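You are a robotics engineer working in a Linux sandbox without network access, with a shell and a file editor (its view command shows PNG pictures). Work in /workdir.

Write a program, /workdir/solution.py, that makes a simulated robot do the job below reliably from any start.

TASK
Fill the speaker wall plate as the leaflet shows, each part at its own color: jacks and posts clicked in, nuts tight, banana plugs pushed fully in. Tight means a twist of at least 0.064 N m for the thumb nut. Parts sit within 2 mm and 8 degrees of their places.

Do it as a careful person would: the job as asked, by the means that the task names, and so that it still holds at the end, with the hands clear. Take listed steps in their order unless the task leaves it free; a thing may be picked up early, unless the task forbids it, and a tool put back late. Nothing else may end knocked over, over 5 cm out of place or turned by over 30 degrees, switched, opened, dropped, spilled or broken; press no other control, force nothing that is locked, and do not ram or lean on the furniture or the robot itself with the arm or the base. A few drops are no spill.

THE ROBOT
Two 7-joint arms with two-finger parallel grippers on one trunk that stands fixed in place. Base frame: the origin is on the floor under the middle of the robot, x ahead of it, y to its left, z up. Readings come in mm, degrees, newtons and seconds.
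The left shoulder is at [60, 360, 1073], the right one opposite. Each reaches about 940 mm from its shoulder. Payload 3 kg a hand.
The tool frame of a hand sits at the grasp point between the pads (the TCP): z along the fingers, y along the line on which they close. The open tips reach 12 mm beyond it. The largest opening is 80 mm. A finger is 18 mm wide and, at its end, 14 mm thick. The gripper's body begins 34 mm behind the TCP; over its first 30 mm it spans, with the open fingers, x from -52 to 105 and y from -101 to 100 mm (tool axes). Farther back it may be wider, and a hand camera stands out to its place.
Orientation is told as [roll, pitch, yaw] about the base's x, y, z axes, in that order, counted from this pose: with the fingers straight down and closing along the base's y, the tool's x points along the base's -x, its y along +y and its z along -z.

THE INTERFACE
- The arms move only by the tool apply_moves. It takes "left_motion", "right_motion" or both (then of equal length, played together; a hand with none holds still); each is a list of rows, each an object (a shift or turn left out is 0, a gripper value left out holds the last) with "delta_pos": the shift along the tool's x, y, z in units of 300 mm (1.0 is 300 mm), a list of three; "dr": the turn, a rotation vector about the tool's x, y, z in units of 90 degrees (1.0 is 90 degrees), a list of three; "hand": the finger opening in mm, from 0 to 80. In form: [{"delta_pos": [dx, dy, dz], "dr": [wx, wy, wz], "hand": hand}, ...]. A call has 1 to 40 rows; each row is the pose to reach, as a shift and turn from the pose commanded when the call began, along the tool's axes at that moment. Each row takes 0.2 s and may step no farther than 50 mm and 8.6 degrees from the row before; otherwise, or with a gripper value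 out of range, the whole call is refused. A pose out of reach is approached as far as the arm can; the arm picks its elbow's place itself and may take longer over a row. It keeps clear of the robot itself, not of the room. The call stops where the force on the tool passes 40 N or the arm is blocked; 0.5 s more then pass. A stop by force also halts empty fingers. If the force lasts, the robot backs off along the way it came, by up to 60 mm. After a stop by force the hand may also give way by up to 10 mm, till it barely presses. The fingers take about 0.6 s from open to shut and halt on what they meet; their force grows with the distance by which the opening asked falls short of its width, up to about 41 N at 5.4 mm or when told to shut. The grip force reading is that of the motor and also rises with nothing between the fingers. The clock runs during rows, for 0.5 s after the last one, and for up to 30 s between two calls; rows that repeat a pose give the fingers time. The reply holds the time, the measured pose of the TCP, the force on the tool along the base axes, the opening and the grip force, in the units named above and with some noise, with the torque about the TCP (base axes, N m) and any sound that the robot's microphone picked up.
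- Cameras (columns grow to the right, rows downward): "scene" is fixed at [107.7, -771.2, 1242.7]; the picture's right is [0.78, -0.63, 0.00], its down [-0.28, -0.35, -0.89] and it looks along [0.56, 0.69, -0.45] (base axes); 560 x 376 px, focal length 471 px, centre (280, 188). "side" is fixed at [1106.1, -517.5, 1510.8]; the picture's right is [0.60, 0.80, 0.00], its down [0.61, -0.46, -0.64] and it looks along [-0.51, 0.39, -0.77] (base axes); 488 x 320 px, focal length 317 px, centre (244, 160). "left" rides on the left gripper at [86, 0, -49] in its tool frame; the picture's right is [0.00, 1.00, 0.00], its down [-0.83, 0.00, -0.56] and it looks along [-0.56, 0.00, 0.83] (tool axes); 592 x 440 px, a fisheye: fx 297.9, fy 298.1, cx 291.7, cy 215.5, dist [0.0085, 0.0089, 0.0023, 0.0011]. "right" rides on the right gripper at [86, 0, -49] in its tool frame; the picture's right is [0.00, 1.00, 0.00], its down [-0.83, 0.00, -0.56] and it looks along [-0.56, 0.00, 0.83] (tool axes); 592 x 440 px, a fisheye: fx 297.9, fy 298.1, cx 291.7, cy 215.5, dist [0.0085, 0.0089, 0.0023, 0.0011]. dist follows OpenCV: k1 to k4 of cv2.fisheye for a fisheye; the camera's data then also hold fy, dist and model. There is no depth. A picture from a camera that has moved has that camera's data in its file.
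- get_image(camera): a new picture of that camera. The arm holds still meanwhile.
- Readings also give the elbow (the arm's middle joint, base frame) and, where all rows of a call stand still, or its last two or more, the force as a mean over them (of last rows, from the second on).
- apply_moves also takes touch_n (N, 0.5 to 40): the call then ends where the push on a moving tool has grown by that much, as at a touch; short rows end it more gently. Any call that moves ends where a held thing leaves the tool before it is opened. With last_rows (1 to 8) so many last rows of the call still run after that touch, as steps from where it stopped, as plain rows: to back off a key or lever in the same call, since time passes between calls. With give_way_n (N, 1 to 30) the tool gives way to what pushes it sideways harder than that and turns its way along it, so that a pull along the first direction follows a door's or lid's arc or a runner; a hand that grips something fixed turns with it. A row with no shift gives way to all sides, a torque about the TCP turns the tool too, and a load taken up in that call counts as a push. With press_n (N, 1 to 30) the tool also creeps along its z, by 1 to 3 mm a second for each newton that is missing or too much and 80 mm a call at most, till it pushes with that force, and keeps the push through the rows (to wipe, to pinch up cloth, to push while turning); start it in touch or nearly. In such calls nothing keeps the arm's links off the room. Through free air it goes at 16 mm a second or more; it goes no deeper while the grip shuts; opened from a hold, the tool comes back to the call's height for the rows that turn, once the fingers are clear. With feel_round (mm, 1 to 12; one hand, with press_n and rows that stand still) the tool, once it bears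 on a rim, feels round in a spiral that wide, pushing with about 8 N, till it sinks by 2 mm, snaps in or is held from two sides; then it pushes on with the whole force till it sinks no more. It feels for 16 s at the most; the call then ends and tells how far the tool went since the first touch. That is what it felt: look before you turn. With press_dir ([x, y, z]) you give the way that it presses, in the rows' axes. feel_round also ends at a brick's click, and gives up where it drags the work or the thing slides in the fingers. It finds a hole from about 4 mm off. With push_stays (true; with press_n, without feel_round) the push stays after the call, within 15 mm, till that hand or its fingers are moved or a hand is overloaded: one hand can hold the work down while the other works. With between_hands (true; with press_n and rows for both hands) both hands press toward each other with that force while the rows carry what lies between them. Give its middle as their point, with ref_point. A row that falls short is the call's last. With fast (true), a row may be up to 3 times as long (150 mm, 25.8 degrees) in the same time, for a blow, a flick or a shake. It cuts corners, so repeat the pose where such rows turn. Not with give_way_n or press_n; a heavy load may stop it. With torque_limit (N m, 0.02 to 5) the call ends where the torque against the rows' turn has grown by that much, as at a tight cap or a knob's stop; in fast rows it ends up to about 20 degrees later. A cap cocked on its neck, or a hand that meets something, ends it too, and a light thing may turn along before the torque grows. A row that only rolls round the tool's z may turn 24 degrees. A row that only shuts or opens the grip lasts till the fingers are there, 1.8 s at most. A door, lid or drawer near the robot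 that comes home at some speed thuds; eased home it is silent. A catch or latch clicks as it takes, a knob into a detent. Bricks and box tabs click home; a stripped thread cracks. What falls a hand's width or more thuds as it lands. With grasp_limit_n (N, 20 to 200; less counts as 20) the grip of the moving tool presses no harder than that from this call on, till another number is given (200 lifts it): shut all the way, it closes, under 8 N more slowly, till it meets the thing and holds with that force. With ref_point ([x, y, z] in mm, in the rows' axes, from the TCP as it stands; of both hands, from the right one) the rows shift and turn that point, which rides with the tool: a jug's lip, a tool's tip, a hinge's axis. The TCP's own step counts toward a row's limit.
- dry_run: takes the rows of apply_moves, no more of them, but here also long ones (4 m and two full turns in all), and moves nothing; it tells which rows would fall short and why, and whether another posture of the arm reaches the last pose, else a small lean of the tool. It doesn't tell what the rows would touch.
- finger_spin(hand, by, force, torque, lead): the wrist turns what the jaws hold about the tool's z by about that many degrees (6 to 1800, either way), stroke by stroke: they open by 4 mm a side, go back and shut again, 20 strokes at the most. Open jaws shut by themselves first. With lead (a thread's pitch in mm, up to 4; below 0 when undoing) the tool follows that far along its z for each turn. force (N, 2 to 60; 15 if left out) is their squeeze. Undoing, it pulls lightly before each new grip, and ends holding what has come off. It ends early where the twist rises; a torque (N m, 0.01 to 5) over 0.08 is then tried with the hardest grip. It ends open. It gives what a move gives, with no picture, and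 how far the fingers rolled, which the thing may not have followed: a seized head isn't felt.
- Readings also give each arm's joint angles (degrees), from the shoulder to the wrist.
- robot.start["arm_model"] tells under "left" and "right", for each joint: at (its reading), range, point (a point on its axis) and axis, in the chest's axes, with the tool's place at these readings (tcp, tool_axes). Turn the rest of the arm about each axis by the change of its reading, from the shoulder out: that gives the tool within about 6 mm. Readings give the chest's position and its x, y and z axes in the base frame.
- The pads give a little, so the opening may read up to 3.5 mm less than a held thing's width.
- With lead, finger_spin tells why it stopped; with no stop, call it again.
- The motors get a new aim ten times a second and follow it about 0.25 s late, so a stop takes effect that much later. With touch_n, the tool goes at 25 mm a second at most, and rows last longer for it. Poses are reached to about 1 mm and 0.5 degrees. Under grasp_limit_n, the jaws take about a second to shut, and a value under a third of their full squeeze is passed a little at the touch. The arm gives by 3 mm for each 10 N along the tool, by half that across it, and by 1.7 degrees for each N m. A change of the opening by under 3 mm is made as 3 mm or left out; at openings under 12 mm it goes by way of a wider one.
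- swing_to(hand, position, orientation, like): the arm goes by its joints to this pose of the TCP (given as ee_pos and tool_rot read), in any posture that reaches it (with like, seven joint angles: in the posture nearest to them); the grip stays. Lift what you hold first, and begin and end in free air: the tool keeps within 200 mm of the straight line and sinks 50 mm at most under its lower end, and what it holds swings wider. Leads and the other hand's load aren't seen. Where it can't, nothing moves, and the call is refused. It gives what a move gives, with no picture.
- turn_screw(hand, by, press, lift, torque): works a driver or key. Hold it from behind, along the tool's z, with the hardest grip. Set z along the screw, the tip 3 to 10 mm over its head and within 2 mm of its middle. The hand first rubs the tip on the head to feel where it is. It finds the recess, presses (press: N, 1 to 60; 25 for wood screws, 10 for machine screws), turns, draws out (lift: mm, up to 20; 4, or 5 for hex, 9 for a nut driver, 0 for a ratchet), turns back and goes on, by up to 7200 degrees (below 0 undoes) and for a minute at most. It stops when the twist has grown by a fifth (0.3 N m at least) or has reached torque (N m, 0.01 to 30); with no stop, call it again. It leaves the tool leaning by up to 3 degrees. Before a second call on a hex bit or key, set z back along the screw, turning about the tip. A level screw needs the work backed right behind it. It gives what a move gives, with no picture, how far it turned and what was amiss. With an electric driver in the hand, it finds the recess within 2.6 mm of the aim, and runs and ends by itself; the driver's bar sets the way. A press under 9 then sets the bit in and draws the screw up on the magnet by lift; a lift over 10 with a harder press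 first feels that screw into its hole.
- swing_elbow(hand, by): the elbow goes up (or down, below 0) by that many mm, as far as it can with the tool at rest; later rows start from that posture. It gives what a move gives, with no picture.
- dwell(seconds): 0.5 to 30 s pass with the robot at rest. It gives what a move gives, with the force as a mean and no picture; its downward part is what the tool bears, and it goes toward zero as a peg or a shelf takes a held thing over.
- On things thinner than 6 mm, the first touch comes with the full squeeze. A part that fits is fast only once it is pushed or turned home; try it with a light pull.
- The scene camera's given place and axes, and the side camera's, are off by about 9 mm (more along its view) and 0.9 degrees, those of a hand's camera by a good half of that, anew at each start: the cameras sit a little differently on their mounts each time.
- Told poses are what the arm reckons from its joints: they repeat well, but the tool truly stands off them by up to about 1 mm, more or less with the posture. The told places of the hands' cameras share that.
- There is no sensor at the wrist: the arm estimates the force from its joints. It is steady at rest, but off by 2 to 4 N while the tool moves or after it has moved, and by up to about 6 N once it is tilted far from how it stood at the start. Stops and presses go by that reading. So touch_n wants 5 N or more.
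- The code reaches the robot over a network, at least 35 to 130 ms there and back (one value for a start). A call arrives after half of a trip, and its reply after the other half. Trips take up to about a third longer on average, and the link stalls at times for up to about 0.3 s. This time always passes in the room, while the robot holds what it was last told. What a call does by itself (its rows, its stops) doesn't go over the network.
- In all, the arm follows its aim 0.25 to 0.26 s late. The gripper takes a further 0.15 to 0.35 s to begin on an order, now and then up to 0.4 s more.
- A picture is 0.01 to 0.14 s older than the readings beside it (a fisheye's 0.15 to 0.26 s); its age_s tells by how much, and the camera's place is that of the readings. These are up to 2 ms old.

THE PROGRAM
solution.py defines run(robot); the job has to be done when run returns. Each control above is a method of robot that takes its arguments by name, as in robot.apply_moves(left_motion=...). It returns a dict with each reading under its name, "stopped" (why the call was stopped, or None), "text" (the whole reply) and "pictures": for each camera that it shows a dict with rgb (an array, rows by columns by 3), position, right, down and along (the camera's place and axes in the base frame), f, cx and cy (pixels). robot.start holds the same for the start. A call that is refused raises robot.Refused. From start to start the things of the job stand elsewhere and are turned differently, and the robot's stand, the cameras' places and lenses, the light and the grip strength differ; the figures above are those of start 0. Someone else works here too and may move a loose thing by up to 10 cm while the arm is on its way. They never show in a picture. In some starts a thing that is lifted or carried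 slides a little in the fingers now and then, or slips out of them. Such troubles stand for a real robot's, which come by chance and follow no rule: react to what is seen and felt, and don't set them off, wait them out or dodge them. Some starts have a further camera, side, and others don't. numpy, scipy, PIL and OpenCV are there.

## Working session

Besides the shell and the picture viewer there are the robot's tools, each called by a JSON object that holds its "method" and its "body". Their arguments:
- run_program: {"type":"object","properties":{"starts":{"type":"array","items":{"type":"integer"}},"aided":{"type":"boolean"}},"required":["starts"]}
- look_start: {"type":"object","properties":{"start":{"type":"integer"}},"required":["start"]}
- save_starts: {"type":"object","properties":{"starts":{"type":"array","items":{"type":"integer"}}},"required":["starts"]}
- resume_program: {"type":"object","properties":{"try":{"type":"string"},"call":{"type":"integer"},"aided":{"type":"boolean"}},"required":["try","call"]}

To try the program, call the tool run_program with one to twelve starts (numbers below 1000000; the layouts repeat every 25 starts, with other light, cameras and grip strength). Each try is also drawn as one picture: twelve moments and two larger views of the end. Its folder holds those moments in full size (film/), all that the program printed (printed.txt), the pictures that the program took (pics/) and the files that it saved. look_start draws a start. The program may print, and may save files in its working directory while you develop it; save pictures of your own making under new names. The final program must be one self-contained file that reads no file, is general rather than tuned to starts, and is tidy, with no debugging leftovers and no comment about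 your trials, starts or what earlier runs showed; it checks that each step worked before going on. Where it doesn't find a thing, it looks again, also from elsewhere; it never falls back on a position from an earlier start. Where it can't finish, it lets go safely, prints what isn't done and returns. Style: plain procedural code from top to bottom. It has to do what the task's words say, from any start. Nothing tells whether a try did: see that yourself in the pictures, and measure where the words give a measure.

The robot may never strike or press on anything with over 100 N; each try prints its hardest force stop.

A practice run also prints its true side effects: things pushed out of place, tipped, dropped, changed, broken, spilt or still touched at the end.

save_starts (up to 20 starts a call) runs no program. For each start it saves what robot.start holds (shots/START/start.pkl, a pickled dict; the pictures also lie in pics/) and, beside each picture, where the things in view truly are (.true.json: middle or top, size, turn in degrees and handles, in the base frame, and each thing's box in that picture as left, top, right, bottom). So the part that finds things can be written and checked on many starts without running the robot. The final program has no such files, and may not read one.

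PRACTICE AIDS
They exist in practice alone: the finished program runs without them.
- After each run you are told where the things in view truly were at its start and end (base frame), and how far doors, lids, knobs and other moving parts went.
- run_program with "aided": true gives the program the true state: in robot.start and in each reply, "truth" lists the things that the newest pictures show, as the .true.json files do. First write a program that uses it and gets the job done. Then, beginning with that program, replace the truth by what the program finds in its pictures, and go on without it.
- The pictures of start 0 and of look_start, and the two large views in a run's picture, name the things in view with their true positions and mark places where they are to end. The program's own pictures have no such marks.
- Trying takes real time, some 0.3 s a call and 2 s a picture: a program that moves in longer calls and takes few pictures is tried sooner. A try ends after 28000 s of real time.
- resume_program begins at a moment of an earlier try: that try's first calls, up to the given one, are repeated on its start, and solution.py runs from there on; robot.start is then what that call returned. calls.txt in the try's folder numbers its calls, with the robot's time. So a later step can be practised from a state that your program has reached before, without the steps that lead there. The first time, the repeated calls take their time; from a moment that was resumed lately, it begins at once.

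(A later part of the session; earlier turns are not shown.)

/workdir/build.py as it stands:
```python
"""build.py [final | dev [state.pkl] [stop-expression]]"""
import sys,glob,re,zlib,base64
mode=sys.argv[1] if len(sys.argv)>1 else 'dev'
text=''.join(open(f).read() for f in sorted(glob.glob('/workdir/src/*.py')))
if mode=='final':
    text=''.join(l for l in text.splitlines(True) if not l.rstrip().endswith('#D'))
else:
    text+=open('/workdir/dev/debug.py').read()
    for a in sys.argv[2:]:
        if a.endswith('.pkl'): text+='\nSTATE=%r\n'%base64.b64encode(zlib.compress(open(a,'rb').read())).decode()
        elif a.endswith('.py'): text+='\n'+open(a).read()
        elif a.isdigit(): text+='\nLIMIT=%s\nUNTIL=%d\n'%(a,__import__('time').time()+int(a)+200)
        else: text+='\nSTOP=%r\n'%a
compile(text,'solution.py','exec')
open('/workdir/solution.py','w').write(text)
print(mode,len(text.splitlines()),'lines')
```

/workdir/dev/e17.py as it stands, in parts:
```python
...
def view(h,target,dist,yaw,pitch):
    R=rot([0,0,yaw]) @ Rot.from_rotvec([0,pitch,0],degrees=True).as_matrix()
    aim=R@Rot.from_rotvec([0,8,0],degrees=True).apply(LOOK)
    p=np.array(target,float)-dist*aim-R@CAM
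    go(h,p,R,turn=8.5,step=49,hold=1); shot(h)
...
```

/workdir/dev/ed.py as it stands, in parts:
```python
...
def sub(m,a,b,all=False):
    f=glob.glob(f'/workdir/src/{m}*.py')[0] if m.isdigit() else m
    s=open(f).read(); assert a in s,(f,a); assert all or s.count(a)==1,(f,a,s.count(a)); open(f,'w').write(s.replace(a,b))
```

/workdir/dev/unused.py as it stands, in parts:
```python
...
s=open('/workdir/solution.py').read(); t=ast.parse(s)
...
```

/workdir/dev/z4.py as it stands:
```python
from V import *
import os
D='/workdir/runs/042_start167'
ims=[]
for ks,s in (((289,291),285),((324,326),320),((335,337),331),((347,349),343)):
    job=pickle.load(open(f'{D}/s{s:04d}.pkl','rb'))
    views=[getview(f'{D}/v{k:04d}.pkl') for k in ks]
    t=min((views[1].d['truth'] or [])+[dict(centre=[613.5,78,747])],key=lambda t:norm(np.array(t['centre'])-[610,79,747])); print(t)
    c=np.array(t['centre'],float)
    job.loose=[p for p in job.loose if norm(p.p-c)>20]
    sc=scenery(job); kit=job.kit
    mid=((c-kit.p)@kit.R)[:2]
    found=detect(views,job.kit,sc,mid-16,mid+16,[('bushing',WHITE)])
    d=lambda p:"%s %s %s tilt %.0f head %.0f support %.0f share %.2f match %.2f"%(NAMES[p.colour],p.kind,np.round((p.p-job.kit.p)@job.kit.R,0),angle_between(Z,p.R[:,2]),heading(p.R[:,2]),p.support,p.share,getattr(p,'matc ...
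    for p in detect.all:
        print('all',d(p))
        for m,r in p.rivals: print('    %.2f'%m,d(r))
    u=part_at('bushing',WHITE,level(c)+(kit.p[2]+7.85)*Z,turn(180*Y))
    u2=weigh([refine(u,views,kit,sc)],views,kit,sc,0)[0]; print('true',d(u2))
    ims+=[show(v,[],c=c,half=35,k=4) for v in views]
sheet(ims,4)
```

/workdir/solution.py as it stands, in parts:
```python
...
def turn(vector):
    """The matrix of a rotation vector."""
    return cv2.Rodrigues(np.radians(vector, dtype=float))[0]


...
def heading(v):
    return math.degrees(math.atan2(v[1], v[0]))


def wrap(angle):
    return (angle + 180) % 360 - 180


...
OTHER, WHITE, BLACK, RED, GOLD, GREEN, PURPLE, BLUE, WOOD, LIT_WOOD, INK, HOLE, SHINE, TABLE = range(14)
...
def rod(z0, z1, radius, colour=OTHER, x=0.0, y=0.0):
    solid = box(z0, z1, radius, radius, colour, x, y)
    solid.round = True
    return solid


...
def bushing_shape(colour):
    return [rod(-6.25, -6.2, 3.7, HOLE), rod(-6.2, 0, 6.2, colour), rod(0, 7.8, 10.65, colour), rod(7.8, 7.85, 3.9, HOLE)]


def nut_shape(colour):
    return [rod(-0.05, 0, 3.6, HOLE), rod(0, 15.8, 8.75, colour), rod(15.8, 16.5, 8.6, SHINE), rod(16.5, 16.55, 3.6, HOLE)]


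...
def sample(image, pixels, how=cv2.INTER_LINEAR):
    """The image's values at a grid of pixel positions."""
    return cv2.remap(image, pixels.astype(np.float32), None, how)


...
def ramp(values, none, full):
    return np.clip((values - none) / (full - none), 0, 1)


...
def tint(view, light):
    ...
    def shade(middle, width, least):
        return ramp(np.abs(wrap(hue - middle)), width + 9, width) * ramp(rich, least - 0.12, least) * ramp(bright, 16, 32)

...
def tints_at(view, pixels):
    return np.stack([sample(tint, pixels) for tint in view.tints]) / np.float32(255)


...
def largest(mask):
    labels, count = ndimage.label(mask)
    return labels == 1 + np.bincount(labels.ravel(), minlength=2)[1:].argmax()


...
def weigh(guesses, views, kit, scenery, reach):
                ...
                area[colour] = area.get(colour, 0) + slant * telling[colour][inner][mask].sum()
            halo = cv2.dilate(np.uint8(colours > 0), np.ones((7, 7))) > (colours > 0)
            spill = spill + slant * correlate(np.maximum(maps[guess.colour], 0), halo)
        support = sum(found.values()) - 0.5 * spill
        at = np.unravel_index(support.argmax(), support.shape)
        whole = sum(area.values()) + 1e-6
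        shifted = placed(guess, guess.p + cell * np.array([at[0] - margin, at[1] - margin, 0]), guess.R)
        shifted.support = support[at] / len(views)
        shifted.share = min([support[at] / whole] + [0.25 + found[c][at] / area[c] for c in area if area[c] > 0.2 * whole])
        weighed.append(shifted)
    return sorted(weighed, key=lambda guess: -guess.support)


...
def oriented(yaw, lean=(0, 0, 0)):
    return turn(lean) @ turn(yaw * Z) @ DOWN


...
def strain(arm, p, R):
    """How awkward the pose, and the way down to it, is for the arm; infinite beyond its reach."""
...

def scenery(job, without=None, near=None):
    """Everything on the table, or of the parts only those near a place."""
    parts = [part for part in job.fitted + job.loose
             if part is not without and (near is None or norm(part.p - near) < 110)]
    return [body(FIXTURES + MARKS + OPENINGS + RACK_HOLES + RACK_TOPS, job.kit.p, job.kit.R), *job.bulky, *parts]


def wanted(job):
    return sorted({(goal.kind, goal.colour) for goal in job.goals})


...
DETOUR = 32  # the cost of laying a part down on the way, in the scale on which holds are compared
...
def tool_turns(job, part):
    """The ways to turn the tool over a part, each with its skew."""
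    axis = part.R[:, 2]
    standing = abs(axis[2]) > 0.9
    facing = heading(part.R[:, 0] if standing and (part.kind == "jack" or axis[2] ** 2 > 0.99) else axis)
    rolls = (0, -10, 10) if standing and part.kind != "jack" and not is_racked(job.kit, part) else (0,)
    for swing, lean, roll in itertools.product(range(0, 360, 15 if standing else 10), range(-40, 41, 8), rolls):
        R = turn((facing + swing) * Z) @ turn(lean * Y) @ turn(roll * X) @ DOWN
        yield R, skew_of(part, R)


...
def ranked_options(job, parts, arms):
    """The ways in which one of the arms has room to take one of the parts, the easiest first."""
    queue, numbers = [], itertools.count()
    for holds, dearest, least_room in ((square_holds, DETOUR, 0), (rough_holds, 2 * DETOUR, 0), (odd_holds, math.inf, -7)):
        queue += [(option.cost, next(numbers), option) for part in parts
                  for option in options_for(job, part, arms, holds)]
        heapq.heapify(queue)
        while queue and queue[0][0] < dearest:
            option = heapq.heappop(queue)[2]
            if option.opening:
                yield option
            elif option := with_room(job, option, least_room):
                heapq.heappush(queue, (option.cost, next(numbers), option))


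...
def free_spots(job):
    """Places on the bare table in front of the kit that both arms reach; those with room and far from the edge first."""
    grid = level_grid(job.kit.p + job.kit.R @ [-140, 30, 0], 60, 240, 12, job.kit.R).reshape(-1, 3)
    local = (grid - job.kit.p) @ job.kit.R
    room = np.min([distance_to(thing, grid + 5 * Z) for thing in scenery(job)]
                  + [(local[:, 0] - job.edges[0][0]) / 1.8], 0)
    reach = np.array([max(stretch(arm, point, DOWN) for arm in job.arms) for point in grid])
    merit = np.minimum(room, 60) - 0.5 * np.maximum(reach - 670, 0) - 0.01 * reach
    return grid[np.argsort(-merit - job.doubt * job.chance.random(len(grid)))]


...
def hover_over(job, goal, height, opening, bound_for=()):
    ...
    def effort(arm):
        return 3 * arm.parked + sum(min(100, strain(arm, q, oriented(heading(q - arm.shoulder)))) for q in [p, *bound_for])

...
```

```bash
cd /workdir && cp -r src src_045pre && cat dev/ed.py && cat > dev/e32.py <<'EOF'
import sys,re
sys.path.insert(0,'/workdir/dev')
from ed import sub
sub('10','''    return [rod(-6.25, -6.2, 3.7, HOLE), rod(-6.2, 0, 6.2, colour), rod(0, 7.8, 10.65, colour), rod(7.8, 7.85, 3.9, HOLE)]''',
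'''    return [rod(-6.25, -6.2, 3.7, HOLE), rod(-6.2, 0, 6.2, colour), rod(0, 7.8, 10.65, colour),
            rod(7.8, 7.85, 3.9, HOLE)]''')
sub('10','''    return [rod(-0.05, 0, 3.6, HOLE), rod(0, 15.8, 8.75, colour), rod(15.8, 16.5, 8.6, SHINE), rod(16.5, 16.55, 3.6, HOLE)]''',
'''    return [rod(-0.05, 0, 3.6, HOLE), rod(0, 15.8, 8.75, colour), rod(15.8, 16.5, 8.6, SHINE),
            rod(16.5, 16.55, 3.6, HOLE)]''')
sub('20','''        return ramp(np.abs(wrap(hue - middle)), width + 9, width) * ramp(rich, least - 0.12, least) * ramp(bright, 16, 32)''',
'''        near = ramp(np.abs(wrap(hue - middle)), width + 9, width)
        return near * ramp(rich, least - 0.12, least) * ramp(bright, 16, 32)''')
sub('20','''[sample(tint, pixels) for tint in view.tints]''','''[sample(layer, pixels) for layer in view.tints]''')
sub('40','''        shifted.share = min([support[at] / whole] + [0.25 + found[c][at] / area[c] for c in area if area[c] > 0.2 * whole])''',
'''        shares = [0.25 + found[colour][at] / area[colour] for colour in area if area[colour] > 0.2 * whole]
        shifted.share = min([support[at] / whole] + shares)''')
sub('40','''    labels, count = ndimage.label(mask)
    return labels == 1''','''    labels = ndimage.label(mask)[0]
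    return labels == 1''')
sub('60','''    for swing, lean, roll in itertools''','''    for yaw, lean, roll in itertools''')
sub('60','''turn((facing + swing) * Z)''','''turn((facing + yaw) * Z)''')
sub('60','''    for holds, dearest, least_room in ((square_holds, DETOUR, 0), (rough_holds, 2 * DETOUR, 0), (odd_holds, math.inf, -7)):''',
'''    tiers = (square_holds, DETOUR, 0), (rough_holds, 2 * DETOUR, 0), (odd_holds, math.inf, -7)
    for holds, dearest, least_room in tiers:''')
sub('60','''"""Places on the bare table in front of the kit that both arms reach; those with room and far from the edge first."""''',
'''"""Places on the table in front of the kit that both arms reach; those with the most room first."""''')
sub('80','''        return 3 * arm.parked + sum(min(100, strain(arm, q, oriented(heading(q - arm.shoulder)))) for q in [p, *bound_for])''',
'''        strains = [strain(arm, place, oriented(heading(place - arm.shoulder))) for place in [p, *bound_for]]
        return 3 * arm.parked + np.minimum(strains, 100).sum()''')
for n in ('55_survey','60_plan'):
    f='/workdir/src/%s.py'%n
    t=open(f).read()
    t=t.replace('scenery(job','things_known(job').replace('wanted(job','parts_needed(job')
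    open(f,'w').write(t)
EOF
python3 dev/e32.py; grep -n "scenery(\|wanted(" dev/*.py src/*.py | head -30; python3 build.py final; python3 dev/unused.py; awk 'length>120 {print FILENAME": "FNR": "length}' solution.py; cat dev/debug.py
```

```text
import glob
def sub(m,a,b,all=False):
    f=glob.glob(f'/workdir/src/{m}*.py')[0] if m.isdigit() else m
    s=open(f).read(); assert a in s,(f,a); assert all or s.count(a)==1,(f,a,s.count(a)); open(f,'w').write(s.replace(a,b))
dev/e31.py:27:sub('55','''    for half, kinds in ((16, [(part.kind, part.colour)]), (125, wanted(job))):
dev/e31.py:28:        found = [each for each in detect(views, job.kit, scenery(job, near=part.p), middle - half, middle + half, kinds)
dev/e31.py:31:    for half, kinds in ((16, [(part.kind, part.colour)]), (125, wanted(job))):
dev/e31.py:32:        found = detect(views, job.kit, scenery(job, near=part.p), middle - half, middle + half, kinds, missed)
dev/e32.py:33:    t=t.replace('scenery(job','things_known(job').replace('wanted(job','parts_needed(job')
dev/r3.py:15:    t=time.time(); new=detect(views,job.kit,scenery(job),low,high,wanted(job))
dev/z1.py:15:    sc=scenery(job)
dev/z1.py:19:    found=detect(views,job.kit,sc,mid-25,mid+25,wanted(job))
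dev/z2.py:14:    sc=scenery(job); kit=job.kit
dev/z3.py:13:    sc=scenery(job); kit=job.kit
dev/z3.py:16:    found=detect(views,job.kit,sc,low,high,wanted(job))
dev/z4.py:11:    sc=scenery(job); kit=job.kit
final 2018 lines
unused top ['run'] dups []
unread fields []


import time as _time, pickle as _pickle, base64 as _b64, traceback as _tb
np.set_printoptions(precision=2, suppress=True, linewidth=220)
_LOG = []
_T0 = _time.time()
_VIEWS = []
STATE = None
STOP = None
LIMIT = 3000


def note(job, *words):
    if not _LOG:
        _LOG.append(open("log.txt", "w"))
        print("began", _T0, file=_LOG[0])
    print(job.calls, "t%.0f/%.0f" % (job.reply.get("clock", 0), _time.time() - _T0), *words, file=_LOG[0], flush=True)


def note_move(job, arm, piece, opening, limits):
    r = job.reply
    extra = [l[:170] for l in r["text"].split("\n") if not l.startswith(("clock", "left_", "right_", "chest", "left joints", "right joints"))]
    note(job, "  mv", arm.name[0], len(piece), np.round(arm.p, 1), "e", np.round(arm.p - piece[-1][0], 1), "%.1f" % norm(turn_of(arm.R @ piece[-1][1].T)),
         "F", r[arm.name + "_contact_force"], "o", arm.opening, {k: v for k, v in limits.items() if k != "press_dir"} or "", extra or "")


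def _flat(thing):
    return {k: v for k, v in vars(thing).items() if k not in ("skin", "solids", "rivals")}


def note_view(job, arm, picture, view):
    truth = _LAST.get("truth")
    job.truth = truth
    _pickle.dump(dict(picture=picture, arm=arm.name, correction=arm.correction, light=arm.light, truth=truth, kit=(job.kit.p, job.kit.R) if job.kit else None,
                      arms=[dict(name=a.name, p=a.p, R=a.R, opening=a.opening, parked=a.parked, held=_flat(a.held) if a.held else None) for a in job.arms],
                      fitted=[_flat(p) for p in job.fitted], loose=[_flat(p) for p in job.loose], bulky=job.bulky,
                      joints=job.reply[arm.name + "_joint angles"]), open("v%04d.pkl" % job.calls, "wb"))


_LAST = {}
_CENTRE = {"post": 0.5, "nut": 8.6, "bushing": 0.95, "plug": 6.5, "jack": 0}


def _vs_truth(job, part):
    c = part.p + part.R[:, 2] * _CENTRE[part.kind]
    near = [t for t in (getattr(job, "truth", None) or []) if part.kind in t["name"] and norm(c - t["centre"]) < 30]
    if not near:
        return ""
    t = min(near, key=lambda t: norm(c - t["centre"]))
    return "| true off %s tilt %s yaw %s" % (np.round(np.array(t["centre"]) - c, 1), t["tilt"], wrap(t["yaw"] + 180))


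def note_parts(job, tag, parts):
    for p in parts:
        note(job, tag, NAMES[p.colour], p.kind, np.round((p.p - job.kit.p) @ job.kit.R, 1), "tilt %.0f head %.0f" % (angle_between(Z, p.R[:, 2]), heading(p.R[:, 2] if abs(p.R[2, 2]) < .9 else p.R[:, 0])),
             "share %.2f match %.2f" % (p.share, p.match), _vs_truth(job, p) if tag != "survey" else "")


def note_option(job, o):
    if o:
        note(job, "option", o.arm.name, NAMES[o.part.colour], o.part.kind, o.style, o.then, np.round(o.p), "lean %.0f twist %.0f open %.0f/%.0f cost %.1f room %.0f" % (
            angle_between(-Z, o.R[:, 2]), twist_of(o.arm, o.p, o.R), o.opening, o.width, o.cost, o.room))


def note_held(job, holder, view, seen):
    new = relative(seen, holder.p, holder.R)
    note(job, "held", seen.kind, "match %.2f" % seen.match, "shift", new.p - holder.held.p, "turn", turn_of(new.R @ holder.held.R.T), "tilt %.0f" % angle_between(Z, seen.R[:, 2]), _vs_truth(job, seen))


def note_step(job):
    robot, job.robot = job.robot, None
    reply, job.reply = job.reply, {k: v for k, v in job.reply.items() if k != "pictures"}
    for p in job.loose + job.fitted + [a.held for a in job.arms if a.held]:
        vars(p).pop("rivals", None)
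    _pickle.dump(job, open("s%04d.pkl" % job.calls, "wb"))
    job.robot = robot
    note(job, "STEP goals", len(job.goals or ()), "held", [a.held and (a.held.kind, a.held.then) for a in job.arms])
    if STOP and eval(STOP):
        raise SystemExit("stopped for debugging")


def note_end(job):
    note(job, "END", job.goals and len(job.goals))


class _Spy:
    def __init__(self, robot):
        self._robot = robot

    def __getattr__(self, name):
        thing = getattr(self._robot, name)
        if name in ("apply_moves", "get_image", "dry_run", "dwell") and (_time.time() - _T0 > LIMIT or _time.time() > UNTIL):
            raise SystemExit("stopped by the real-time guard")
        if name != "get_image":
            return thing

        def spy(**arguments):
            reply = thing(**arguments)
            truth = reply.get("truth")
            _LAST["truth"] = truth.get("things", truth) if isinstance(truth, dict) else truth
            return reply
        return spy


def restored(job):
    robot = job.robot
    if STATE:
        job = _pickle.loads(__import__("zlib").decompress(_b64.b64decode(STATE)))
    job.robot = _Spy(robot); job.tangled = getattr(job, "tangled", False)
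    return job


_run = run


def run(robot):
    try:
        if STATE:
            globals()["new_job"] = lambda robot: Record(robot=robot)
        _run(robot)
    except SystemExit as e:
        print(e)
    except Exception:
        print(_tb.format_exc()[-1500:])
```

```bash
cd /workdir && cat > dev/e33.py <<'EOF'
import sys
sys.path.insert(0,'/workdir/dev')
from ed import sub
sub('90','''        except (Setback, robot.Refused) as setback:
            print(setback)
            note''','''        except (Setback, robot.Refused, ValueError) as setback:  # a fit with nothing to go on gives a ValueError
            print(setback)
            if isinstance(setback, ValueError): print(_tb.format_exc()[-900:])  #D
            note''')
EOF
python3 dev/e33.py; sed -i 's/scenery(job/things_known(job/; s/wanted(job/parts_needed(job/' dev/r3.py dev/z1.py dev/z2.py dev/z3.py dev/z4.py; grep -n "scenery\|wanted" dev/r4.py; python3 build.py final; awk 'length>120' solution.py; cp -r src src_045; python3 build.py dev 'job.doubt>=60' 4300
```

```text
final 2018 lines
dev 2182 lines
```

{"method": "run_program", "body": {"starts": [204,217,221,213,208,200,202,203,207,209,211,215], "aided": true}}

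```text
start 204: the program ran to its end; ended at 1963 s after 1072 calls; force stops 0; side effects: none; picture: runs/045_start204/film.png
truly, at the start (base frame, mm): insulating bushing middle [534.0, -7.0, 747.0], turned 57.0 degrees; banana plug middle [710.0, -363.0, 767.0], turned -90.0 degrees; insulating bushing middle [817.0, 105.0, 747.0], turned -111.0 degrees; banana plug middle [710.0, -271.0, 767.0], turned -90.0 degrees; insulating bushing middle [549.0, 188.0, 747.0], turned 110.0 degrees; banana plug middle [710.0, -409.0, 767.0], turned -90.0 degrees; insulating bushing middle [629.0, 166.0, 747.0], turned -53.0 degrees; banana plug middle [710.0, -317.0, 767.0], turned -90.0 degrees; binding post middle [721.0, 98.0, 749.0], turned 85.0 degrees; thumb nut middle [541.0, -300.0, 748.0], turned 76.0 degrees; binding post middle [721.0, 236.0, 749.0], turned -13.0 degrees; thumb nut middle [563.0, -384.0, 748.0], turned -39.0 degrees; binding post middle [699.0, 55.0, 749.0], turned -177.0 degrees; thumb nut middle [634.0, -266.0, 748.0], turned 177.0 degrees; binding post middle [711.0, 181.0, 749.0], turned 103.0 degrees; thumb nut middle [759.0, -277.0, 748.0], turned -131.0 degrees
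truly, at the end (base frame, mm): insulating bushing middle [710.0, -39.0, 786.0], turned 46.0 degrees; banana plug middle [662.0, -142.0, 826.0], turned -70.0 degrees; insulating bushing middle [710.0, -142.0, 786.0], turned -134.0 degrees; banana plug middle [662.0, -38.0, 826.0], turned -85.0 degrees; insulating bushing middle [662.0, -38.0, 786.0], turned 87.0 degrees; banana plug middle [710.0, -38.0, 826.0], turned -70.0 degrees; insulating bushing middle [662.0, -142.0, 786.0], turned -31.0 degrees; banana plug middle [710.0, -142.0, 826.0], turned -85.0 degrees; binding post middle [662.0, -38.0, 794.0], turned -131.0 degrees; thumb nut middle [662.0, -38.0, 811.0], turned 104.0 degrees; binding post middle [662.0, -142.0, 794.0], turned 110.0 degrees; thumb nut middle [662.0, -142.0, 811.0], turned -19.0 degrees; binding post middle [710.0, -38.0, 794.0], turned 3.0 degrees; thumb nut middle [710.0, -142.0, 811.0], turned -178.0 degrees; binding post middle [710.0, -142.0, 794.0], turned 110.0 degrees; thumb nut middle [710.0, -38.0, 811.0], turned -127.0 degrees
the fingers closed to 8 mm on a jack of 25 mm
the jack is no longer between the fingers
the jack is not where it was
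the post is no longer between the fingers

start 217: the program ran to its end; ended at 1561 s after 945 calls; force stops 0; side effects: none; picture: runs/045_start217/film.png
truly, at the start (base frame, mm): insulating bushing middle [690.0, -49.0, 747.0], turned 136.0 degrees; banana plug middle [610.0, -363.0, 767.0], turned -90.0 degrees; insulating bushing middle [755.0, 198.0, 747.0], turned 132.0 degrees; banana plug middle [610.0, -271.0, 767.0], turned -90.0 degrees; insulating bushing middle [403.0, -77.0, 747.0], turned -84.0 degrees; banana plug middle [610.0, -409.0, 767.0], turned -90.0 degrees; insulating bushing middle [539.0, 84.0, 747.0], turned -45.0 degrees; banana plug middle [610.0, -317.0, 767.0], turned -90.0 degrees; binding post middle [575.0, 137.0, 762.0], turned -90.0 degrees; thumb nut middle [671.0, -245.0, 748.0], turned 7.0 degrees; binding post middle [575.0, 229.0, 762.0], turned -90.0 degrees; thumb nut middle [409.0, -299.0, 748.0], turned -177.0 degrees; binding post middle [570.0, 36.0, 749.0], turned -10.0 degrees; thumb nut middle [565.0, -252.0, 748.0], turned 139.0 degrees; binding post middle [610.0, 208.0, 749.0], turned -131.0 degrees; thumb nut middle [493.0, -297.0, 748.0], turned -25.0 degrees
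truly, at the end (base frame, mm): insulating bushing middle [562.0, -142.0, 786.0], turned 156.0 degrees; banana plug middle [562.0, -38.0, 826.0], turned -50.0 degrees; insulating bushing middle [562.0, -38.0, 786.0], turned 107.0 degrees; banana plug middle [562.0, -142.0, 826.0], turned -85.0 degrees; insulating bushing middle [610.0, -142.0, 786.0], turned -90.0 degrees; banana plug middle [610.0, -38.0, 826.0], turned -50.0 degrees; insulating bushing middle [610.0, -38.0, 786.0], turned -71.0 degrees; banana plug middle [610.0, -142.0, 826.0], turned -70.0 degrees; binding post middle [562.0, -38.0, 794.0], turned -91.0 degrees; thumb nut middle [562.0, -38.0, 811.0], turned -14.0 degrees; binding post middle [562.0, -142.0, 794.0], turned -129.0 degrees; thumb nut middle [562.0, -142.0, 811.0], turned -169.0 degrees; binding post middle [609.0, -142.0, 793.0], turned -131.0 degrees; thumb nut middle [610.0, -38.0, 811.0], turned -136.0 degrees; binding post middle [610.0, -38.0, 793.0], turned -157.0 degrees; thumb nut middle [609.0, -142.0, 811.0], turned -21.0 degrees
the fingers closed to 0 mm on a post of 45 mm
the post is not where it was
the post is no longer between the fingers

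start 221: the program ran to its end; ended at 1527 s after 929 calls; force stops 0; side effects: none; picture: runs/045_start221/film.png
truly, at the start (base frame, mm): insulating bushing middle [472.0, 131.0, 747.0], turned 132.0 degrees; banana plug middle [660.0, -363.0, 767.0], turned -90.0 degrees; insulating bushing middle [505.0, -87.0, 747.0], turned -71.0 degrees; banana plug middle [660.0, -271.0, 767.0], turned -90.0 degrees; insulating bushing middle [457.0, 1.0, 747.0], turned -63.0 degrees; banana plug middle [660.0, -409.0, 767.0], turned -90.0 degrees; insulating bushing middle [510.0, -133.0, 747.0], turned 40.0 degrees; banana plug middle [660.0, -317.0, 767.0], turned -90.0 degrees; binding post middle [652.0, 147.0, 749.0], turned 95.0 degrees; thumb nut middle [506.0, -214.0, 748.0], turned 142.0 degrees; binding post middle [665.0, 243.0, 749.0], turned -10.0 degrees; thumb nut middle [529.0, -370.0, 748.0], turned 134.0 degrees; binding post middle [646.0, 50.0, 749.0], turned -162.0 degrees; thumb nut middle [557.0, -226.0, 748.0], turned -61.0 degrees; binding post middle [625.0, 183.0, 762.0], turned -90.0 degrees; thumb nut middle [512.0, -297.0, 748.0], turned -99.0 degrees
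truly, at the end (base frame, mm): insulating bushing middle [611.0, -37.0, 786.0], turned 120.0 degrees; banana plug middle [612.0, -38.0, 826.0], turned -50.0 degrees; insulating bushing middle [660.0, -142.0, 786.0], turned -97.0 degrees; banana plug middle [612.0, -142.0, 826.0], turned -85.0 degrees; insulating bushing middle [661.0, -38.0, 786.0], turned -58.0 degrees; banana plug middle [660.0, -142.0, 826.0], turned -70.0 degrees; insulating bushing middle [612.0, -142.0, 786.0], turned 46.0 degrees; banana plug middle [661.0, -38.0, 826.0], turned -70.0 degrees; binding post middle [612.0, -37.0, 793.0], turned -145.0 degrees; thumb nut middle [612.0, -37.0, 811.0], turned 125.0 degrees; binding post middle [612.0, -142.0, 794.0], turned 110.0 degrees; thumb nut middle [612.0, -142.0, 811.0], turned 154.0 degrees; binding post middle [660.0, -142.0, 794.0], turned 111.0 degrees; thumb nut middle [661.0, -38.0, 811.0], turned -56.0 degrees; binding post middle [661.0, -38.0, 794.0], turned -127.0 degrees; thumb nut middle [660.0, -142.0, 811.0], turned -49.0 degrees
the nut is not where it was

start 213: the program ran to its end; ended at 2136 s after 1154 calls; force stops 1, the hardest at 40 N; side effects: none; picture: runs/045_start213/film.png
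truly, at the start (base frame, mm): insulating bushing middle [612.0, 106.0, 747.0], turned 167.0 degrees; banana plug middle [510.0, -363.0, 767.0], turned -90.0 degrees; insulating bushing middle [577.0, -76.0, 747.0], turned -5.0 degrees; banana plug middle [510.0, -271.0, 767.0], turned -90.0 degrees; insulating bushing middle [400.0, -61.0, 747.0], turned 79.0 degrees; banana plug middle [510.0, -409.0, 767.0], turned -90.0 degrees; insulating bushing middle [399.0, -15.0, 747.0], turned -42.0 degrees; banana plug middle [510.0, -317.0, 767.0], turned -90.0 degrees; binding post middle [516.0, 146.0, 749.0], turned 67.0 degrees; thumb nut middle [390.0, -206.0, 748.0], turned -116.0 degrees; binding post middle [433.0, 173.0, 749.0], turned -56.0 degrees; thumb nut middle [298.0, -387.0, 748.0], turned 32.0 degrees; binding post middle [512.0, 48.0, 749.0], turned -113.0 degrees; thumb nut middle [329.0, -260.0, 748.0], turned 79.0 degrees; binding post middle [513.0, 191.0, 749.0], turned -131.0 degrees; thumb nut middle [544.0, -342.0, 748.0], turned 67.0 degrees
truly, at the end (base frame, mm): insulating bushing middle [462.0, -38.0, 786.0], turned 142.0 degrees; banana plug middle [462.0, -38.0, 826.0], turned -50.0 degrees; insulating bushing middle [461.0, -141.0, 786.0], turned -60.0 degrees; banana plug middle [461.0, -141.0, 825.0], turned -85.0 degrees; insulating bushing middle [510.0, -142.0, 786.0], turned 90.0 degrees; banana plug middle [510.0, -38.0, 826.0], turned -50.0 degrees; insulating bushing middle [510.0, -38.0, 786.0], turned -22.0 degrees; banana plug middle [510.0, -142.0, 826.0], turned -85.0 degrees; binding post middle [462.0, -38.0, 793.0], turned -107.0 degrees; thumb nut middle [462.0, -38.0, 811.0], turned -109.0 degrees; binding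 post middle [461.0, -141.0, 793.0], turned 114.0 degrees; thumb nut middle [461.0, -141.0, 810.0], turned 35.0 degrees; binding post middle [510.0, -39.0, 793.0], turned -129.0 degrees; thumb nut middle [510.0, -39.0, 811.0], turned 99.0 degrees; binding post middle [510.0, -142.0, 794.0], turned -114.0 degrees; thumb nut middle [510.0, -142.0, 811.0], turned 82.0 degrees
the jack is not where it was
the jack is not where it was
the jack is not where it was
the fingers closed to 0 mm on a bushing of 21 mm
the bushing is not where it was
the fingers closed to 19 mm on a post of 42 mm
the right hand met something 17 mm before its aim
the left hand met something 5 mm before its aim
the fingers closed to 23 mm on a post of 31 mm

start 208: the program ran to its end; ended at 1748 s after 1072 calls; force stops 0; side effects: none; picture: runs/045_start208/film.png
truly, at the start (base frame, mm): insulating bushing middle [619.0, 43.0, 747.0], turned -65.0 degrees; banana plug middle [510.0, -363.0, 767.0], turned -90.0 degrees; insulating bushing middle [683.0, 187.0, 747.0], turned -53.0 degrees; banana plug middle [510.0, -271.0, 767.0], turned -90.0 degrees; insulating bushing middle [327.0, -96.0, 747.0], turned -29.0 degrees; banana plug middle [510.0, -409.0, 767.0], turned -90.0 degrees; insulating bushing middle [288.0, -39.0, 747.0], turned -102.0 degrees; banana plug middle [510.0, -317.0, 767.0], turned -90.0 degrees; binding post middle [500.0, 129.0, 749.0], turned -106.0 degrees; thumb nut middle [317.0, -312.0, 748.0], turned 98.0 degrees; binding post middle [443.0, 260.0, 749.0], turned 10.0 degrees; thumb nut middle [442.0, -442.0, 748.0], turned -67.0 degrees; binding post middle [411.0, 49.0, 749.0], turned -161.0 degrees; thumb nut middle [324.0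, -148.0, 748.0], turned -85.0 degrees; binding post middle [501.0, 225.0, 749.0], turned -94.0 degrees; thumb nut middle [451.0, -371.0, 748.0], turned -78.0 degrees
truly, at the end (base frame, mm): insulating bushing middle [510.0, -38.0, 786.0], turned -90.0 degrees; banana plug middle [462.0, -38.0, 826.0], turned -50.0 degrees; insulating bushing middle [462.0, -142.0, 786.0], turned -37.0 degrees; banana plug middle [462.0, -142.0, 826.0], turned -85.0 degrees; insulating bushing middle [462.0, -38.0, 786.0], turned -26.0 degrees; banana plug middle [510.0, -142.0, 826.0], turned -70.0 degrees; insulating bushing middle [510.0, -142.0, 786.0], turned -93.0 degrees; banana plug middle [510.0, -38.0, 826.0], turned -65.0 degrees; binding post middle [462.0, -142.0, 794.0], turned -149.0 degrees; thumb nut middle [462.0, -142.0, 811.0], turned 103.0 degrees; binding post middle [462.0, -38.0, 793.0], turned 70.0 degrees; thumb nut middle [462.0, -38.0, 811.0], turned 17.0 degrees; binding post middle [510.0, -142.0, 793.0], turned 97.0 degrees; thumb nut middle [510.0, -142.0, 811.0], turned -129.0 degrees; binding post middle [510.0, -38.0, 794.0], turned -130.0 degrees; thumb nut middle [510.0, -38.0, 811.0], turned -39.0 degrees
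the post is no longer between the fingers
the fingers closed to 17 mm on a post of 8 mm

start 200: the program ran to its end; ended at 1854 s after 1086 calls; force stops 0; side effects: none; picture: runs/045_start200/film.png
truly, at the start (base frame, mm): insulating bushing middle [592.0, -109.0, 747.0], turned -105.0 degrees; banana plug middle [760.0, -463.0, 767.0], turned -90.0 degrees; insulating bushing middle [716.0, -58.0, 747.0], turned -85.0 degrees; banana plug middle [760.0, -371.0, 767.0], turned -90.0 degrees; insulating bushing middle [551.0, 55.0, 747.0], turned -102.0 degrees; banana plug middle [760.0, -509.0, 767.0], turned -90.0 degrees; insulating bushing middle [870.0, -192.0, 747.0], turned -77.0 degrees; banana plug middle [760.0, -417.0, 767.0], turned -90.0 degrees; binding post middle [757.0, 22.0, 749.0], turned -114.0 degrees; thumb nut middle [715.0, -322.0, 748.0], turned -25.0 degrees; binding post middle [850.0, 81.0, 749.0], turned -103.0 degrees; thumb nut middle [552.0, -475.0, 748.0], turned -162.0 degrees; binding post middle [651.0, -57.0, 749.0], turned 10.0 degrees; thumb nut middle [543.0, -286.0, 748.0], turned -111.0 degrees; binding post middle [689.0, 30.0, 749.0], turned 73.0 degrees; thumb nut middle [659.0, -368.0, 748.0], turned -117.0 degrees
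truly, at the end (base frame, mm): insulating bushing middle [760.0, -138.0, 786.0], turned -101.0 degrees; banana plug middle [712.0, -242.0, 826.0], turned -70.0 degrees; insulating bushing middle [712.0, -243.0, 786.0], turned -158.0 degrees; banana plug middle [712.0, -138.0, 826.0], turned -70.0 degrees; insulating bushing middle [712.0, -138.0, 786.0], turned -129.0 degrees; banana plug middle [760.0, -242.0, 826.0], turned -90.0 degrees; insulating bushing middle [760.0, -242.0, 786.0], turned 116.0 degrees; banana plug middle [761.0, -138.0, 826.0], turned -70.0 degrees; binding post middle [713.0, -242.0, 793.0], turned -105.0 degrees; thumb nut middle [713.0, -242.0, 811.0], turned -104.0 degrees; binding post middle [712.0, -138.0, 793.0], turned 110.0 degrees; thumb nut middle [712.0, -138.0, 811.0], turned -127.0 degrees; binding post middle [760.0, -138.0, 793.0], turned 110.0 degrees; thumb nut middle [760.0, -138.0, 811.0], turned -105.0 degrees; binding post middle [760.0, -242.0, 793.0], turned 74.0 degrees; thumb nut middle [760.0, -242.0, 811.0], turned -136.0 degrees
the jack is not where it was
the post is no longer between the fingers
the post is no longer between the fingers
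the post is no longer between the fingers

start 202: the program ran to its end; ended at 1304 s after 791 calls; force stops 0; side effects: none; picture: runs/045_start202/film.png
truly, at the start (base frame, mm): insulating bushing middle [482.0, -102.0, 747.0], turned 118.0 degrees; banana plug middle [660.0, -463.0, 767.0], turned -90.0 degrees; insulating bushing middle [609.0, -57.0, 747.0], turned -163.0 degrees; banana plug middle [660.0, -371.0, 767.0], turned -90.0 degrees; insulating bushing middle [597.0, 125.0, 747.0], turned 102.0 degrees; banana plug middle [660.0, -509.0, 767.0], turned -90.0 degrees; insulating bushing middle [586.0, 45.0, 747.0], turned -121.0 degrees; banana plug middle [660.0, -417.0, 767.0], turned -90.0 degrees; binding post middle [625.0, 37.0, 762.0], turned -90.0 degrees; thumb nut middle [557.0, -301.0, 748.0], turned 66.0 degrees; binding post middle [775.0, 166.0, 749.0], turned 150.0 degrees; thumb nut middle [595.0, -527.0, 748.0], turned -107.0 degrees; binding post middle [683.0, -49.0, 749.0], turned 133.0 degrees; thumb nut middle [617.0, -393.0, 748.0], turned -172.0 degrees; binding post middle [625.0, 83.0, 762.0], turned -90.0 degrees; thumb nut middle [697.0, -452.0, 748.0], turned 125.0 degrees
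truly, at the end (base frame, mm): insulating bushing middle [660.0, -138.0, 786.0], turned 112.0 degrees; banana plug middle [612.0, -243.0, 826.0], turned -70.0 degrees; insulating bushing middle [612.0, -242.0, 786.0], turned 116.0 degrees; banana plug middle [612.0, -138.0, 826.0], turned -70.0 degrees; insulating bushing middle [660.0, -242.0, 786.0], turned 114.0 degrees; banana plug middle [660.0, -242.0, 826.0], turned -55.0 degrees; insulating bushing middle [612.0, -138.0, 786.0], turned -161.0 degrees; banana plug middle [660.0, -138.0, 826.0], turned -70.0 degrees; binding post middle [612.0, -242.0, 793.0], turned -115.0 degrees; thumb nut middle [612.0, -138.0, 811.0], turned 72.0 degrees; binding post middle [612.0, -138.0, 794.0], turned 110.0 degrees; thumb nut middle [612.0, -242.0, 811.0], turned -145.0 degrees; binding post middle [660.0, -242.0, 793.0], turned 100.0 degrees; thumb nut middle [660.0, -138.0, 811.0], turned -147.0 degrees; binding post middle [660.0, -138.0, 794.0], turned -96.0 degrees; thumb nut middle [660.0, -242.0, 811.0], turned 134.0 degrees

start 203: the program ran to its end; ended at 1390 s after 784 calls; force stops 0; side effects: none; picture: runs/045_start203/film.png
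truly, at the start (base frame, mm): insulating bushing middle [625.0, -49.0, 747.0], turned -179.0 degrees; banana plug middle [760.0, -363.0, 767.0], turned -90.0 degrees; insulating bushing middle [801.0, 238.0, 747.0], turned 68.0 degrees; banana plug middle [760.0, -271.0, 767.0], turned -90.0 degrees; insulating bushing middle [545.0, -123.0, 747.0], turned 134.0 degrees; banana plug middle [760.0, -409.0, 767.0], turned -90.0 degrees; insulating bushing middle [773.0, -218.0, 747.0], turned 62.0 degrees; banana plug middle [760.0, -317.0, 767.0], turned -90.0 degrees; binding post middle [725.0, 137.0, 762.0], turned -90.0 degrees; thumb nut middle [632.0, -216.0, 748.0], turned -60.0 degrees; binding post middle [691.0, 259.0, 749.0], turned -161.0 degrees; thumb nut middle [825.0, -432.0, 748.0], turned 111.0 degrees; binding post middle [749.0, 44.0, 749.0], turned 150.0 degrees; thumb nut middle [618.0, -151.0, 748.0], turned -34.0 degrees; binding post middle [755.0, 182.0, 749.0], turned -118.0 degrees; thumb nut middle [565.0, -332.0, 748.0], turned 105.0 degrees
truly, at the end (base frame, mm): insulating bushing middle [712.0, -142.0, 786.0], turned 170.0 degrees; banana plug middle [712.0, -142.0, 826.0], turned -70.0 degrees; insulating bushing middle [712.0, -38.0, 786.0], turned 89.0 degrees; banana plug middle [712.0, -38.0, 826.0], turned -85.0 degrees; insulating bushing middle [760.0, -142.0, 786.0], turned 139.0 degrees; banana plug middle [760.0, -38.0, 826.0], turned -70.0 degrees; insulating bushing middle [760.0, -38.0, 786.0], turned -8.0 degrees; banana plug middle [760.0, -142.0, 826.0], turned -85.0 degrees; binding post middle [712.0, -38.0, 794.0], turned -98.0 degrees; thumb nut middle [712.0, -142.0, 811.0], turned -54.0 degrees;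 binding post middle [712.0, -142.0, 794.0], turned 109.0 degrees; thumb nut middle [712.0, -38.0, 811.0], turned -155.0 degrees; binding post middle [760.0, -142.0, 794.0], turned 110.0 degrees; thumb nut middle [761.0, -38.0, 811.0], turned -29.0 degrees; binding post middle [761.0, -38.0, 793.0], turned 110.0 degrees; thumb nut middle [760.0, -142.0, 811.0], turned 125.0 degrees

start 207: the program ran to its end; ended at 1457 s after 897 calls; force stops 1, the hardest at 40 N; side effects: none; picture: runs/045_start207/film.png
truly, at the start (base frame, mm): insulating bushing middle [379.0, 77.0, 747.0], turned -134.0 degrees; banana plug middle [560.0, -413.0, 767.0], turned -90.0 degrees; insulating bushing middle [664.0, -34.0, 747.0], turned -9.0 degrees; banana plug middle [560.0, -321.0, 767.0], turned -90.0 degrees; insulating bushing middle [484.0, 8.0, 747.0], turned -169.0 degrees; banana plug middle [560.0, -459.0, 767.0], turned -90.0 degrees; insulating bushing middle [629.0, -127.0, 747.0], turned 175.0 degrees; banana plug middle [560.0, -367.0, 767.0], turned -90.0 degrees; binding post middle [525.0, 87.0, 762.0], turned -90.0 degrees; thumb nut middle [439.0, -364.0, 748.0], turned -114.0 degrees; binding post middle [525.0, 179.0, 762.0], turned -90.0 degrees; thumb nut middle [460.0, -463.0, 748.0], turned -40.0 degrees; binding post middle [490.0, 63.0, 749.0], turned -79.0 degrees; thumb nut middle [492.0, -321.0, 748.0], turned 25.0 degrees; binding post middle [553.0, 127.0, 749.0], turned 114.0 degrees; thumb nut middle [381.0, -300.0, 748.0], turned -8.0 degrees
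truly, at the end (base frame, mm): insulating bushing middle [560.0, -192.0, 786.0], turned -156.0 degrees; banana plug middle [513.0, -88.0, 826.0], turned -50.0 degrees; insulating bushing middle [512.0, -192.0, 786.0], turned -3.0 degrees; banana plug middle [512.0, -192.0, 826.0], turned -85.0 degrees; insulating bushing middle [512.0, -89.0, 786.0], turned 150.0 degrees; banana plug middle [560.0, -88.0, 826.0], turned -55.0 degrees; insulating bushing middle [559.0, -88.0, 786.0], turned 147.0 degrees; banana plug middle [560.0, -193.0, 826.0], turned -70.0 degrees; binding post middle [512.0, -192.0, 794.0], turned -102.0 degrees; thumb nut middle [512.0, -192.0, 811.0], turned -94.0 degrees; binding post middle [513.0, -89.0, 793.0], turned -104.0 degrees; thumb nut middle [513.0, -89.0, 811.0], turned -5.0 degrees; binding post middle [559.0, -87.0, 794.0], turned -169.0 degrees; thumb nut middle [559.0, -87.0, 811.0], turned -9.0 degrees; binding post middle [560.0, -192.0, 794.0], turned 163.0 degrees; thumb nut middle [560.0, -192.0, 811.0], turned -3.0 degrees
the post is no longer between the fingers
a post was heard to come loose

start 209: the program ran to its end; ended at 1484 s after 830 calls; force stops 0; side effects: none; picture: runs/045_start209/film.png
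truly, at the start (base frame, mm): insulating bushing middle [575.0, 22.0, 749.0], turned 99.0 degrees; banana plug middle [660.0, -413.0, 767.0], turned -90.0 degrees; insulating bushing middle [505.0, -42.0, 747.0], turned 64.0 degrees; banana plug middle [660.0, -321.0, 767.0], turned -90.0 degrees; insulating bushing middle [521.0, 163.0, 747.0], turned -21.0 degrees; banana plug middle [660.0, -459.0, 767.0], turned -90.0 degrees; insulating bushing middle [555.0, -285.0, 747.0], turned 126.0 degrees; banana plug middle [660.0, -367.0, 767.0], turned -90.0 degrees; binding post middle [658.0, 104.0, 749.0], turned 80.0 degrees; thumb nut middle [465.0, -310.0, 748.0], turned -110.0 degrees; binding post middle [513.0, 214.0, 749.0], turned 15.0 degrees; thumb nut middle [585.0, -361.0, 748.0], turned -162.0 degrees; binding post middle [641.0, 3.0, 749.0], turned 29.0 degrees; thumb nut middle [557.0, -154.0, 748.0], turned -48.0 degrees; binding post middle [660.0, 149.0, 749.0], turned 47.0 degrees; thumb nut middle [483.0, -381.0, 748.0], turned -99.0 degrees
truly, at the end (base frame, mm): insulating bushing middle [660.0, -192.0, 786.0], turned 132.0 degrees; banana plug middle [613.0, -87.0, 826.0], turned -70.0 degrees; insulating bushing middle [660.0, -88.0, 786.0], turned 63.0 degrees; banana plug middle [612.0, -191.0, 826.0], turned -85.0 degrees; insulating bushing middle [613.0, -87.0, 786.0], turned -60.0 degrees; banana plug middle [660.0, -192.0, 826.0], turned -70.0 degrees; insulating bushing middle [612.0, -191.0, 786.0], turned 118.0 degrees; banana plug middle [660.0, -88.0, 826.0], turned -70.0 degrees; binding post middle [613.0, -87.0, 793.0], turned -129.0 degrees; thumb nut middle [613.0, -87.0, 811.0], turned -103.0 degrees; binding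 post middle [612.0, -191.0, 793.0], turned 80.0 degrees; thumb nut middle [612.0, -191.0, 811.0], turned -170.0 degrees; binding post middle [660.0, -88.0, 794.0], turned -130.0 degrees; thumb nut middle [660.0, -192.0, 811.0], turned -28.0 degrees; binding post middle [660.0, -192.0, 794.0], turned 110.0 degrees; thumb nut middle [660.0, -88.0, 811.0], turned -78.0 degrees

start 211: the program ran to its end; ended at 1623 s after 923 calls; force stops 2, the hardest at 40 N; side effects: none; picture: runs/045_start211/film.png
truly, at the start (base frame, mm): insulating bushing middle [518.0, -145.0, 747.0], turned 147.0 degrees; banana plug middle [660.0, -513.0, 767.0], turned -90.0 degrees; insulating bushing middle [498.0, 59.0, 747.0], turned -34.0 degrees; banana plug middle [660.0, -421.0, 767.0], turned -90.0 degrees; insulating bushing middle [497.0, -255.0, 747.0], turned 162.0 degrees; banana plug middle [660.0, -559.0, 767.0], turned -90.0 degrees; insulating bushing middle [718.0, 99.0, 747.0], turned 127.0 degrees; banana plug middle [660.0, -467.0, 767.0], turned -90.0 degrees; binding post middle [625.0, -13.0, 762.0], turned -90.0 degrees; thumb nut middle [446.0, -396.0, 748.0], turned -53.0 degrees; binding post middle [580.0, 82.0, 749.0], turned 63.0 degrees; thumb nut middle [723.0, -477.0, 748.0], turned -179.0 degrees; binding post middle [661.0, -36.0, 749.0], turned 61.0 degrees; thumb nut middle [548.0, -353.0, 748.0], turned -152.0 degrees; binding post middle [655.0, 48.0, 749.0], turned -119.0 degrees; thumb nut middle [608.0, -566.0, 748.0], turned -60.0 degrees
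truly, at the end (base frame, mm): insulating bushing middle [660.0, -188.0, 786.0], turned 150.0 degrees; banana plug middle [612.0, -292.0, 826.0], turned -75.0 degrees; insulating bushing middle [660.0, -292.0, 786.0], turned -80.0 degrees; banana plug middle [612.0, -188.0, 826.0], turned -70.0 degrees; insulating bushing middle [612.0, -188.0, 786.0], turned 179.0 degrees; banana plug middle [660.0, -292.0, 826.0], turned -75.0 degrees; insulating bushing middle [612.0, -292.0, 786.0], turned 91.0 degrees; banana plug middle [660.0, -188.0, 826.0], turned -69.0 degrees; binding post middle [612.0, -188.0, 794.0], turned -120.0 degrees; thumb nut middle [612.0, -188.0, 811.0], turned -53.0 degrees; binding post middle [612.0, -292.0, 794.0], turned 90.0 degrees; thumb nut middle [612.0, -292.0, 811.0], turned -164.0 degrees; binding post middle [660.0, -188.0, 793.0], turned 111.0 degrees; thumb nut middle [660.0, -188.0, 811.0], turned -131.0 degrees; binding post middle [660.0, -292.0, 794.0], turned 89.0 degrees; thumb nut middle [660.0, -292.0, 811.0], turned -60.0 degrees
the fingers closed to 0 mm on a jack of 19 mm
the right hand met something 3 mm before its aim
the right hand met something 3 mm before its aim
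a post was heard to come loose

start 215: the program ran to its end; ended at 1495 s after 859 calls; force stops 0; side effects: none; picture: runs/045_start215/film.png
truly, at the start (base frame, mm): insulating bushing middle [754.0, 121.0, 747.0], turned 118.0 degrees; banana plug middle [760.0, -313.0, 767.0], turned -90.0 degrees; insulating bushing middle [642.0, 0.0, 747.0], turned -117.0 degrees; banana plug middle [760.0, -221.0, 767.0], turned -90.0 degrees; insulating bushing middle [569.0, 241.0, 747.0], turned -62.0 degrees; banana plug middle [760.0, -359.0, 767.0], turned -90.0 degrees; insulating bushing middle [550.0, 118.0, 747.0], turned 148.0 degrees; banana plug middle [760.0, -267.0, 767.0], turned -90.0 degrees; binding post middle [760.0, 210.0, 749.0], turned 74.0 degrees; thumb nut middle [664.0, -262.0, 748.0], turned -10.0 degrees; binding post middle [725.0, 279.0, 762.0], turned -90.0 degrees; thumb nut middle [632.0, -363.0, 748.0], turned -102.0 degrees; binding post middle [828.0, 5.0, 749.0], turned 143.0 degrees; thumb nut middle [646.0, -149.0, 748.0], turned -14.0 degrees; binding post middle [725.0, 233.0, 762.0], turned -90.0 degrees; thumb nut middle [563.0, -287.0, 748.0], turned 158.0 degrees
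truly, at the end (base frame, mm): insulating bushing middle [712.0, 12.0, 786.0], turned 116.0 degrees; banana plug middle [712.0, 12.0, 826.0], turned -85.0 degrees; insulating bushing middle [760.0, -92.0, 786.0], turned -113.0 degrees; banana plug middle [712.0, -92.0, 826.0], turned -85.0 degrees; insulating bushing middle [760.0, 12.0, 786.0], turned -68.0 degrees; banana plug middle [760.0, 12.0, 826.0], turned -70.0 degrees; insulating bushing middle [712.0, -92.0, 786.0], turned 120.0 degrees; banana plug middle [760.0, -92.0, 826.0], turned -70.0 degrees; binding post middle [712.0, -92.0, 794.0], turned 110.0 degrees; thumb nut middle [712.0, 12.0, 811.0], turned -5.0 degrees; binding post middle [712.0, 12.0, 794.0], turned -113.0 degrees; thumb nut middle [712.0, -92.0, 811.0], turned -81.0 degrees; binding post middle [760.0, -92.0, 794.0], turned 146.0 degrees; thumb nut middle [760.0, 12.0, 811.0], turned -19.0 degrees; binding post middle [760.0, 12.0, 794.0], turned -108.0 degrees; thumb nut middle [760.0, -92.0, 811.0], turned 164.0 degrees
the fingers closed to 8 mm on a jack of 25 mm
```

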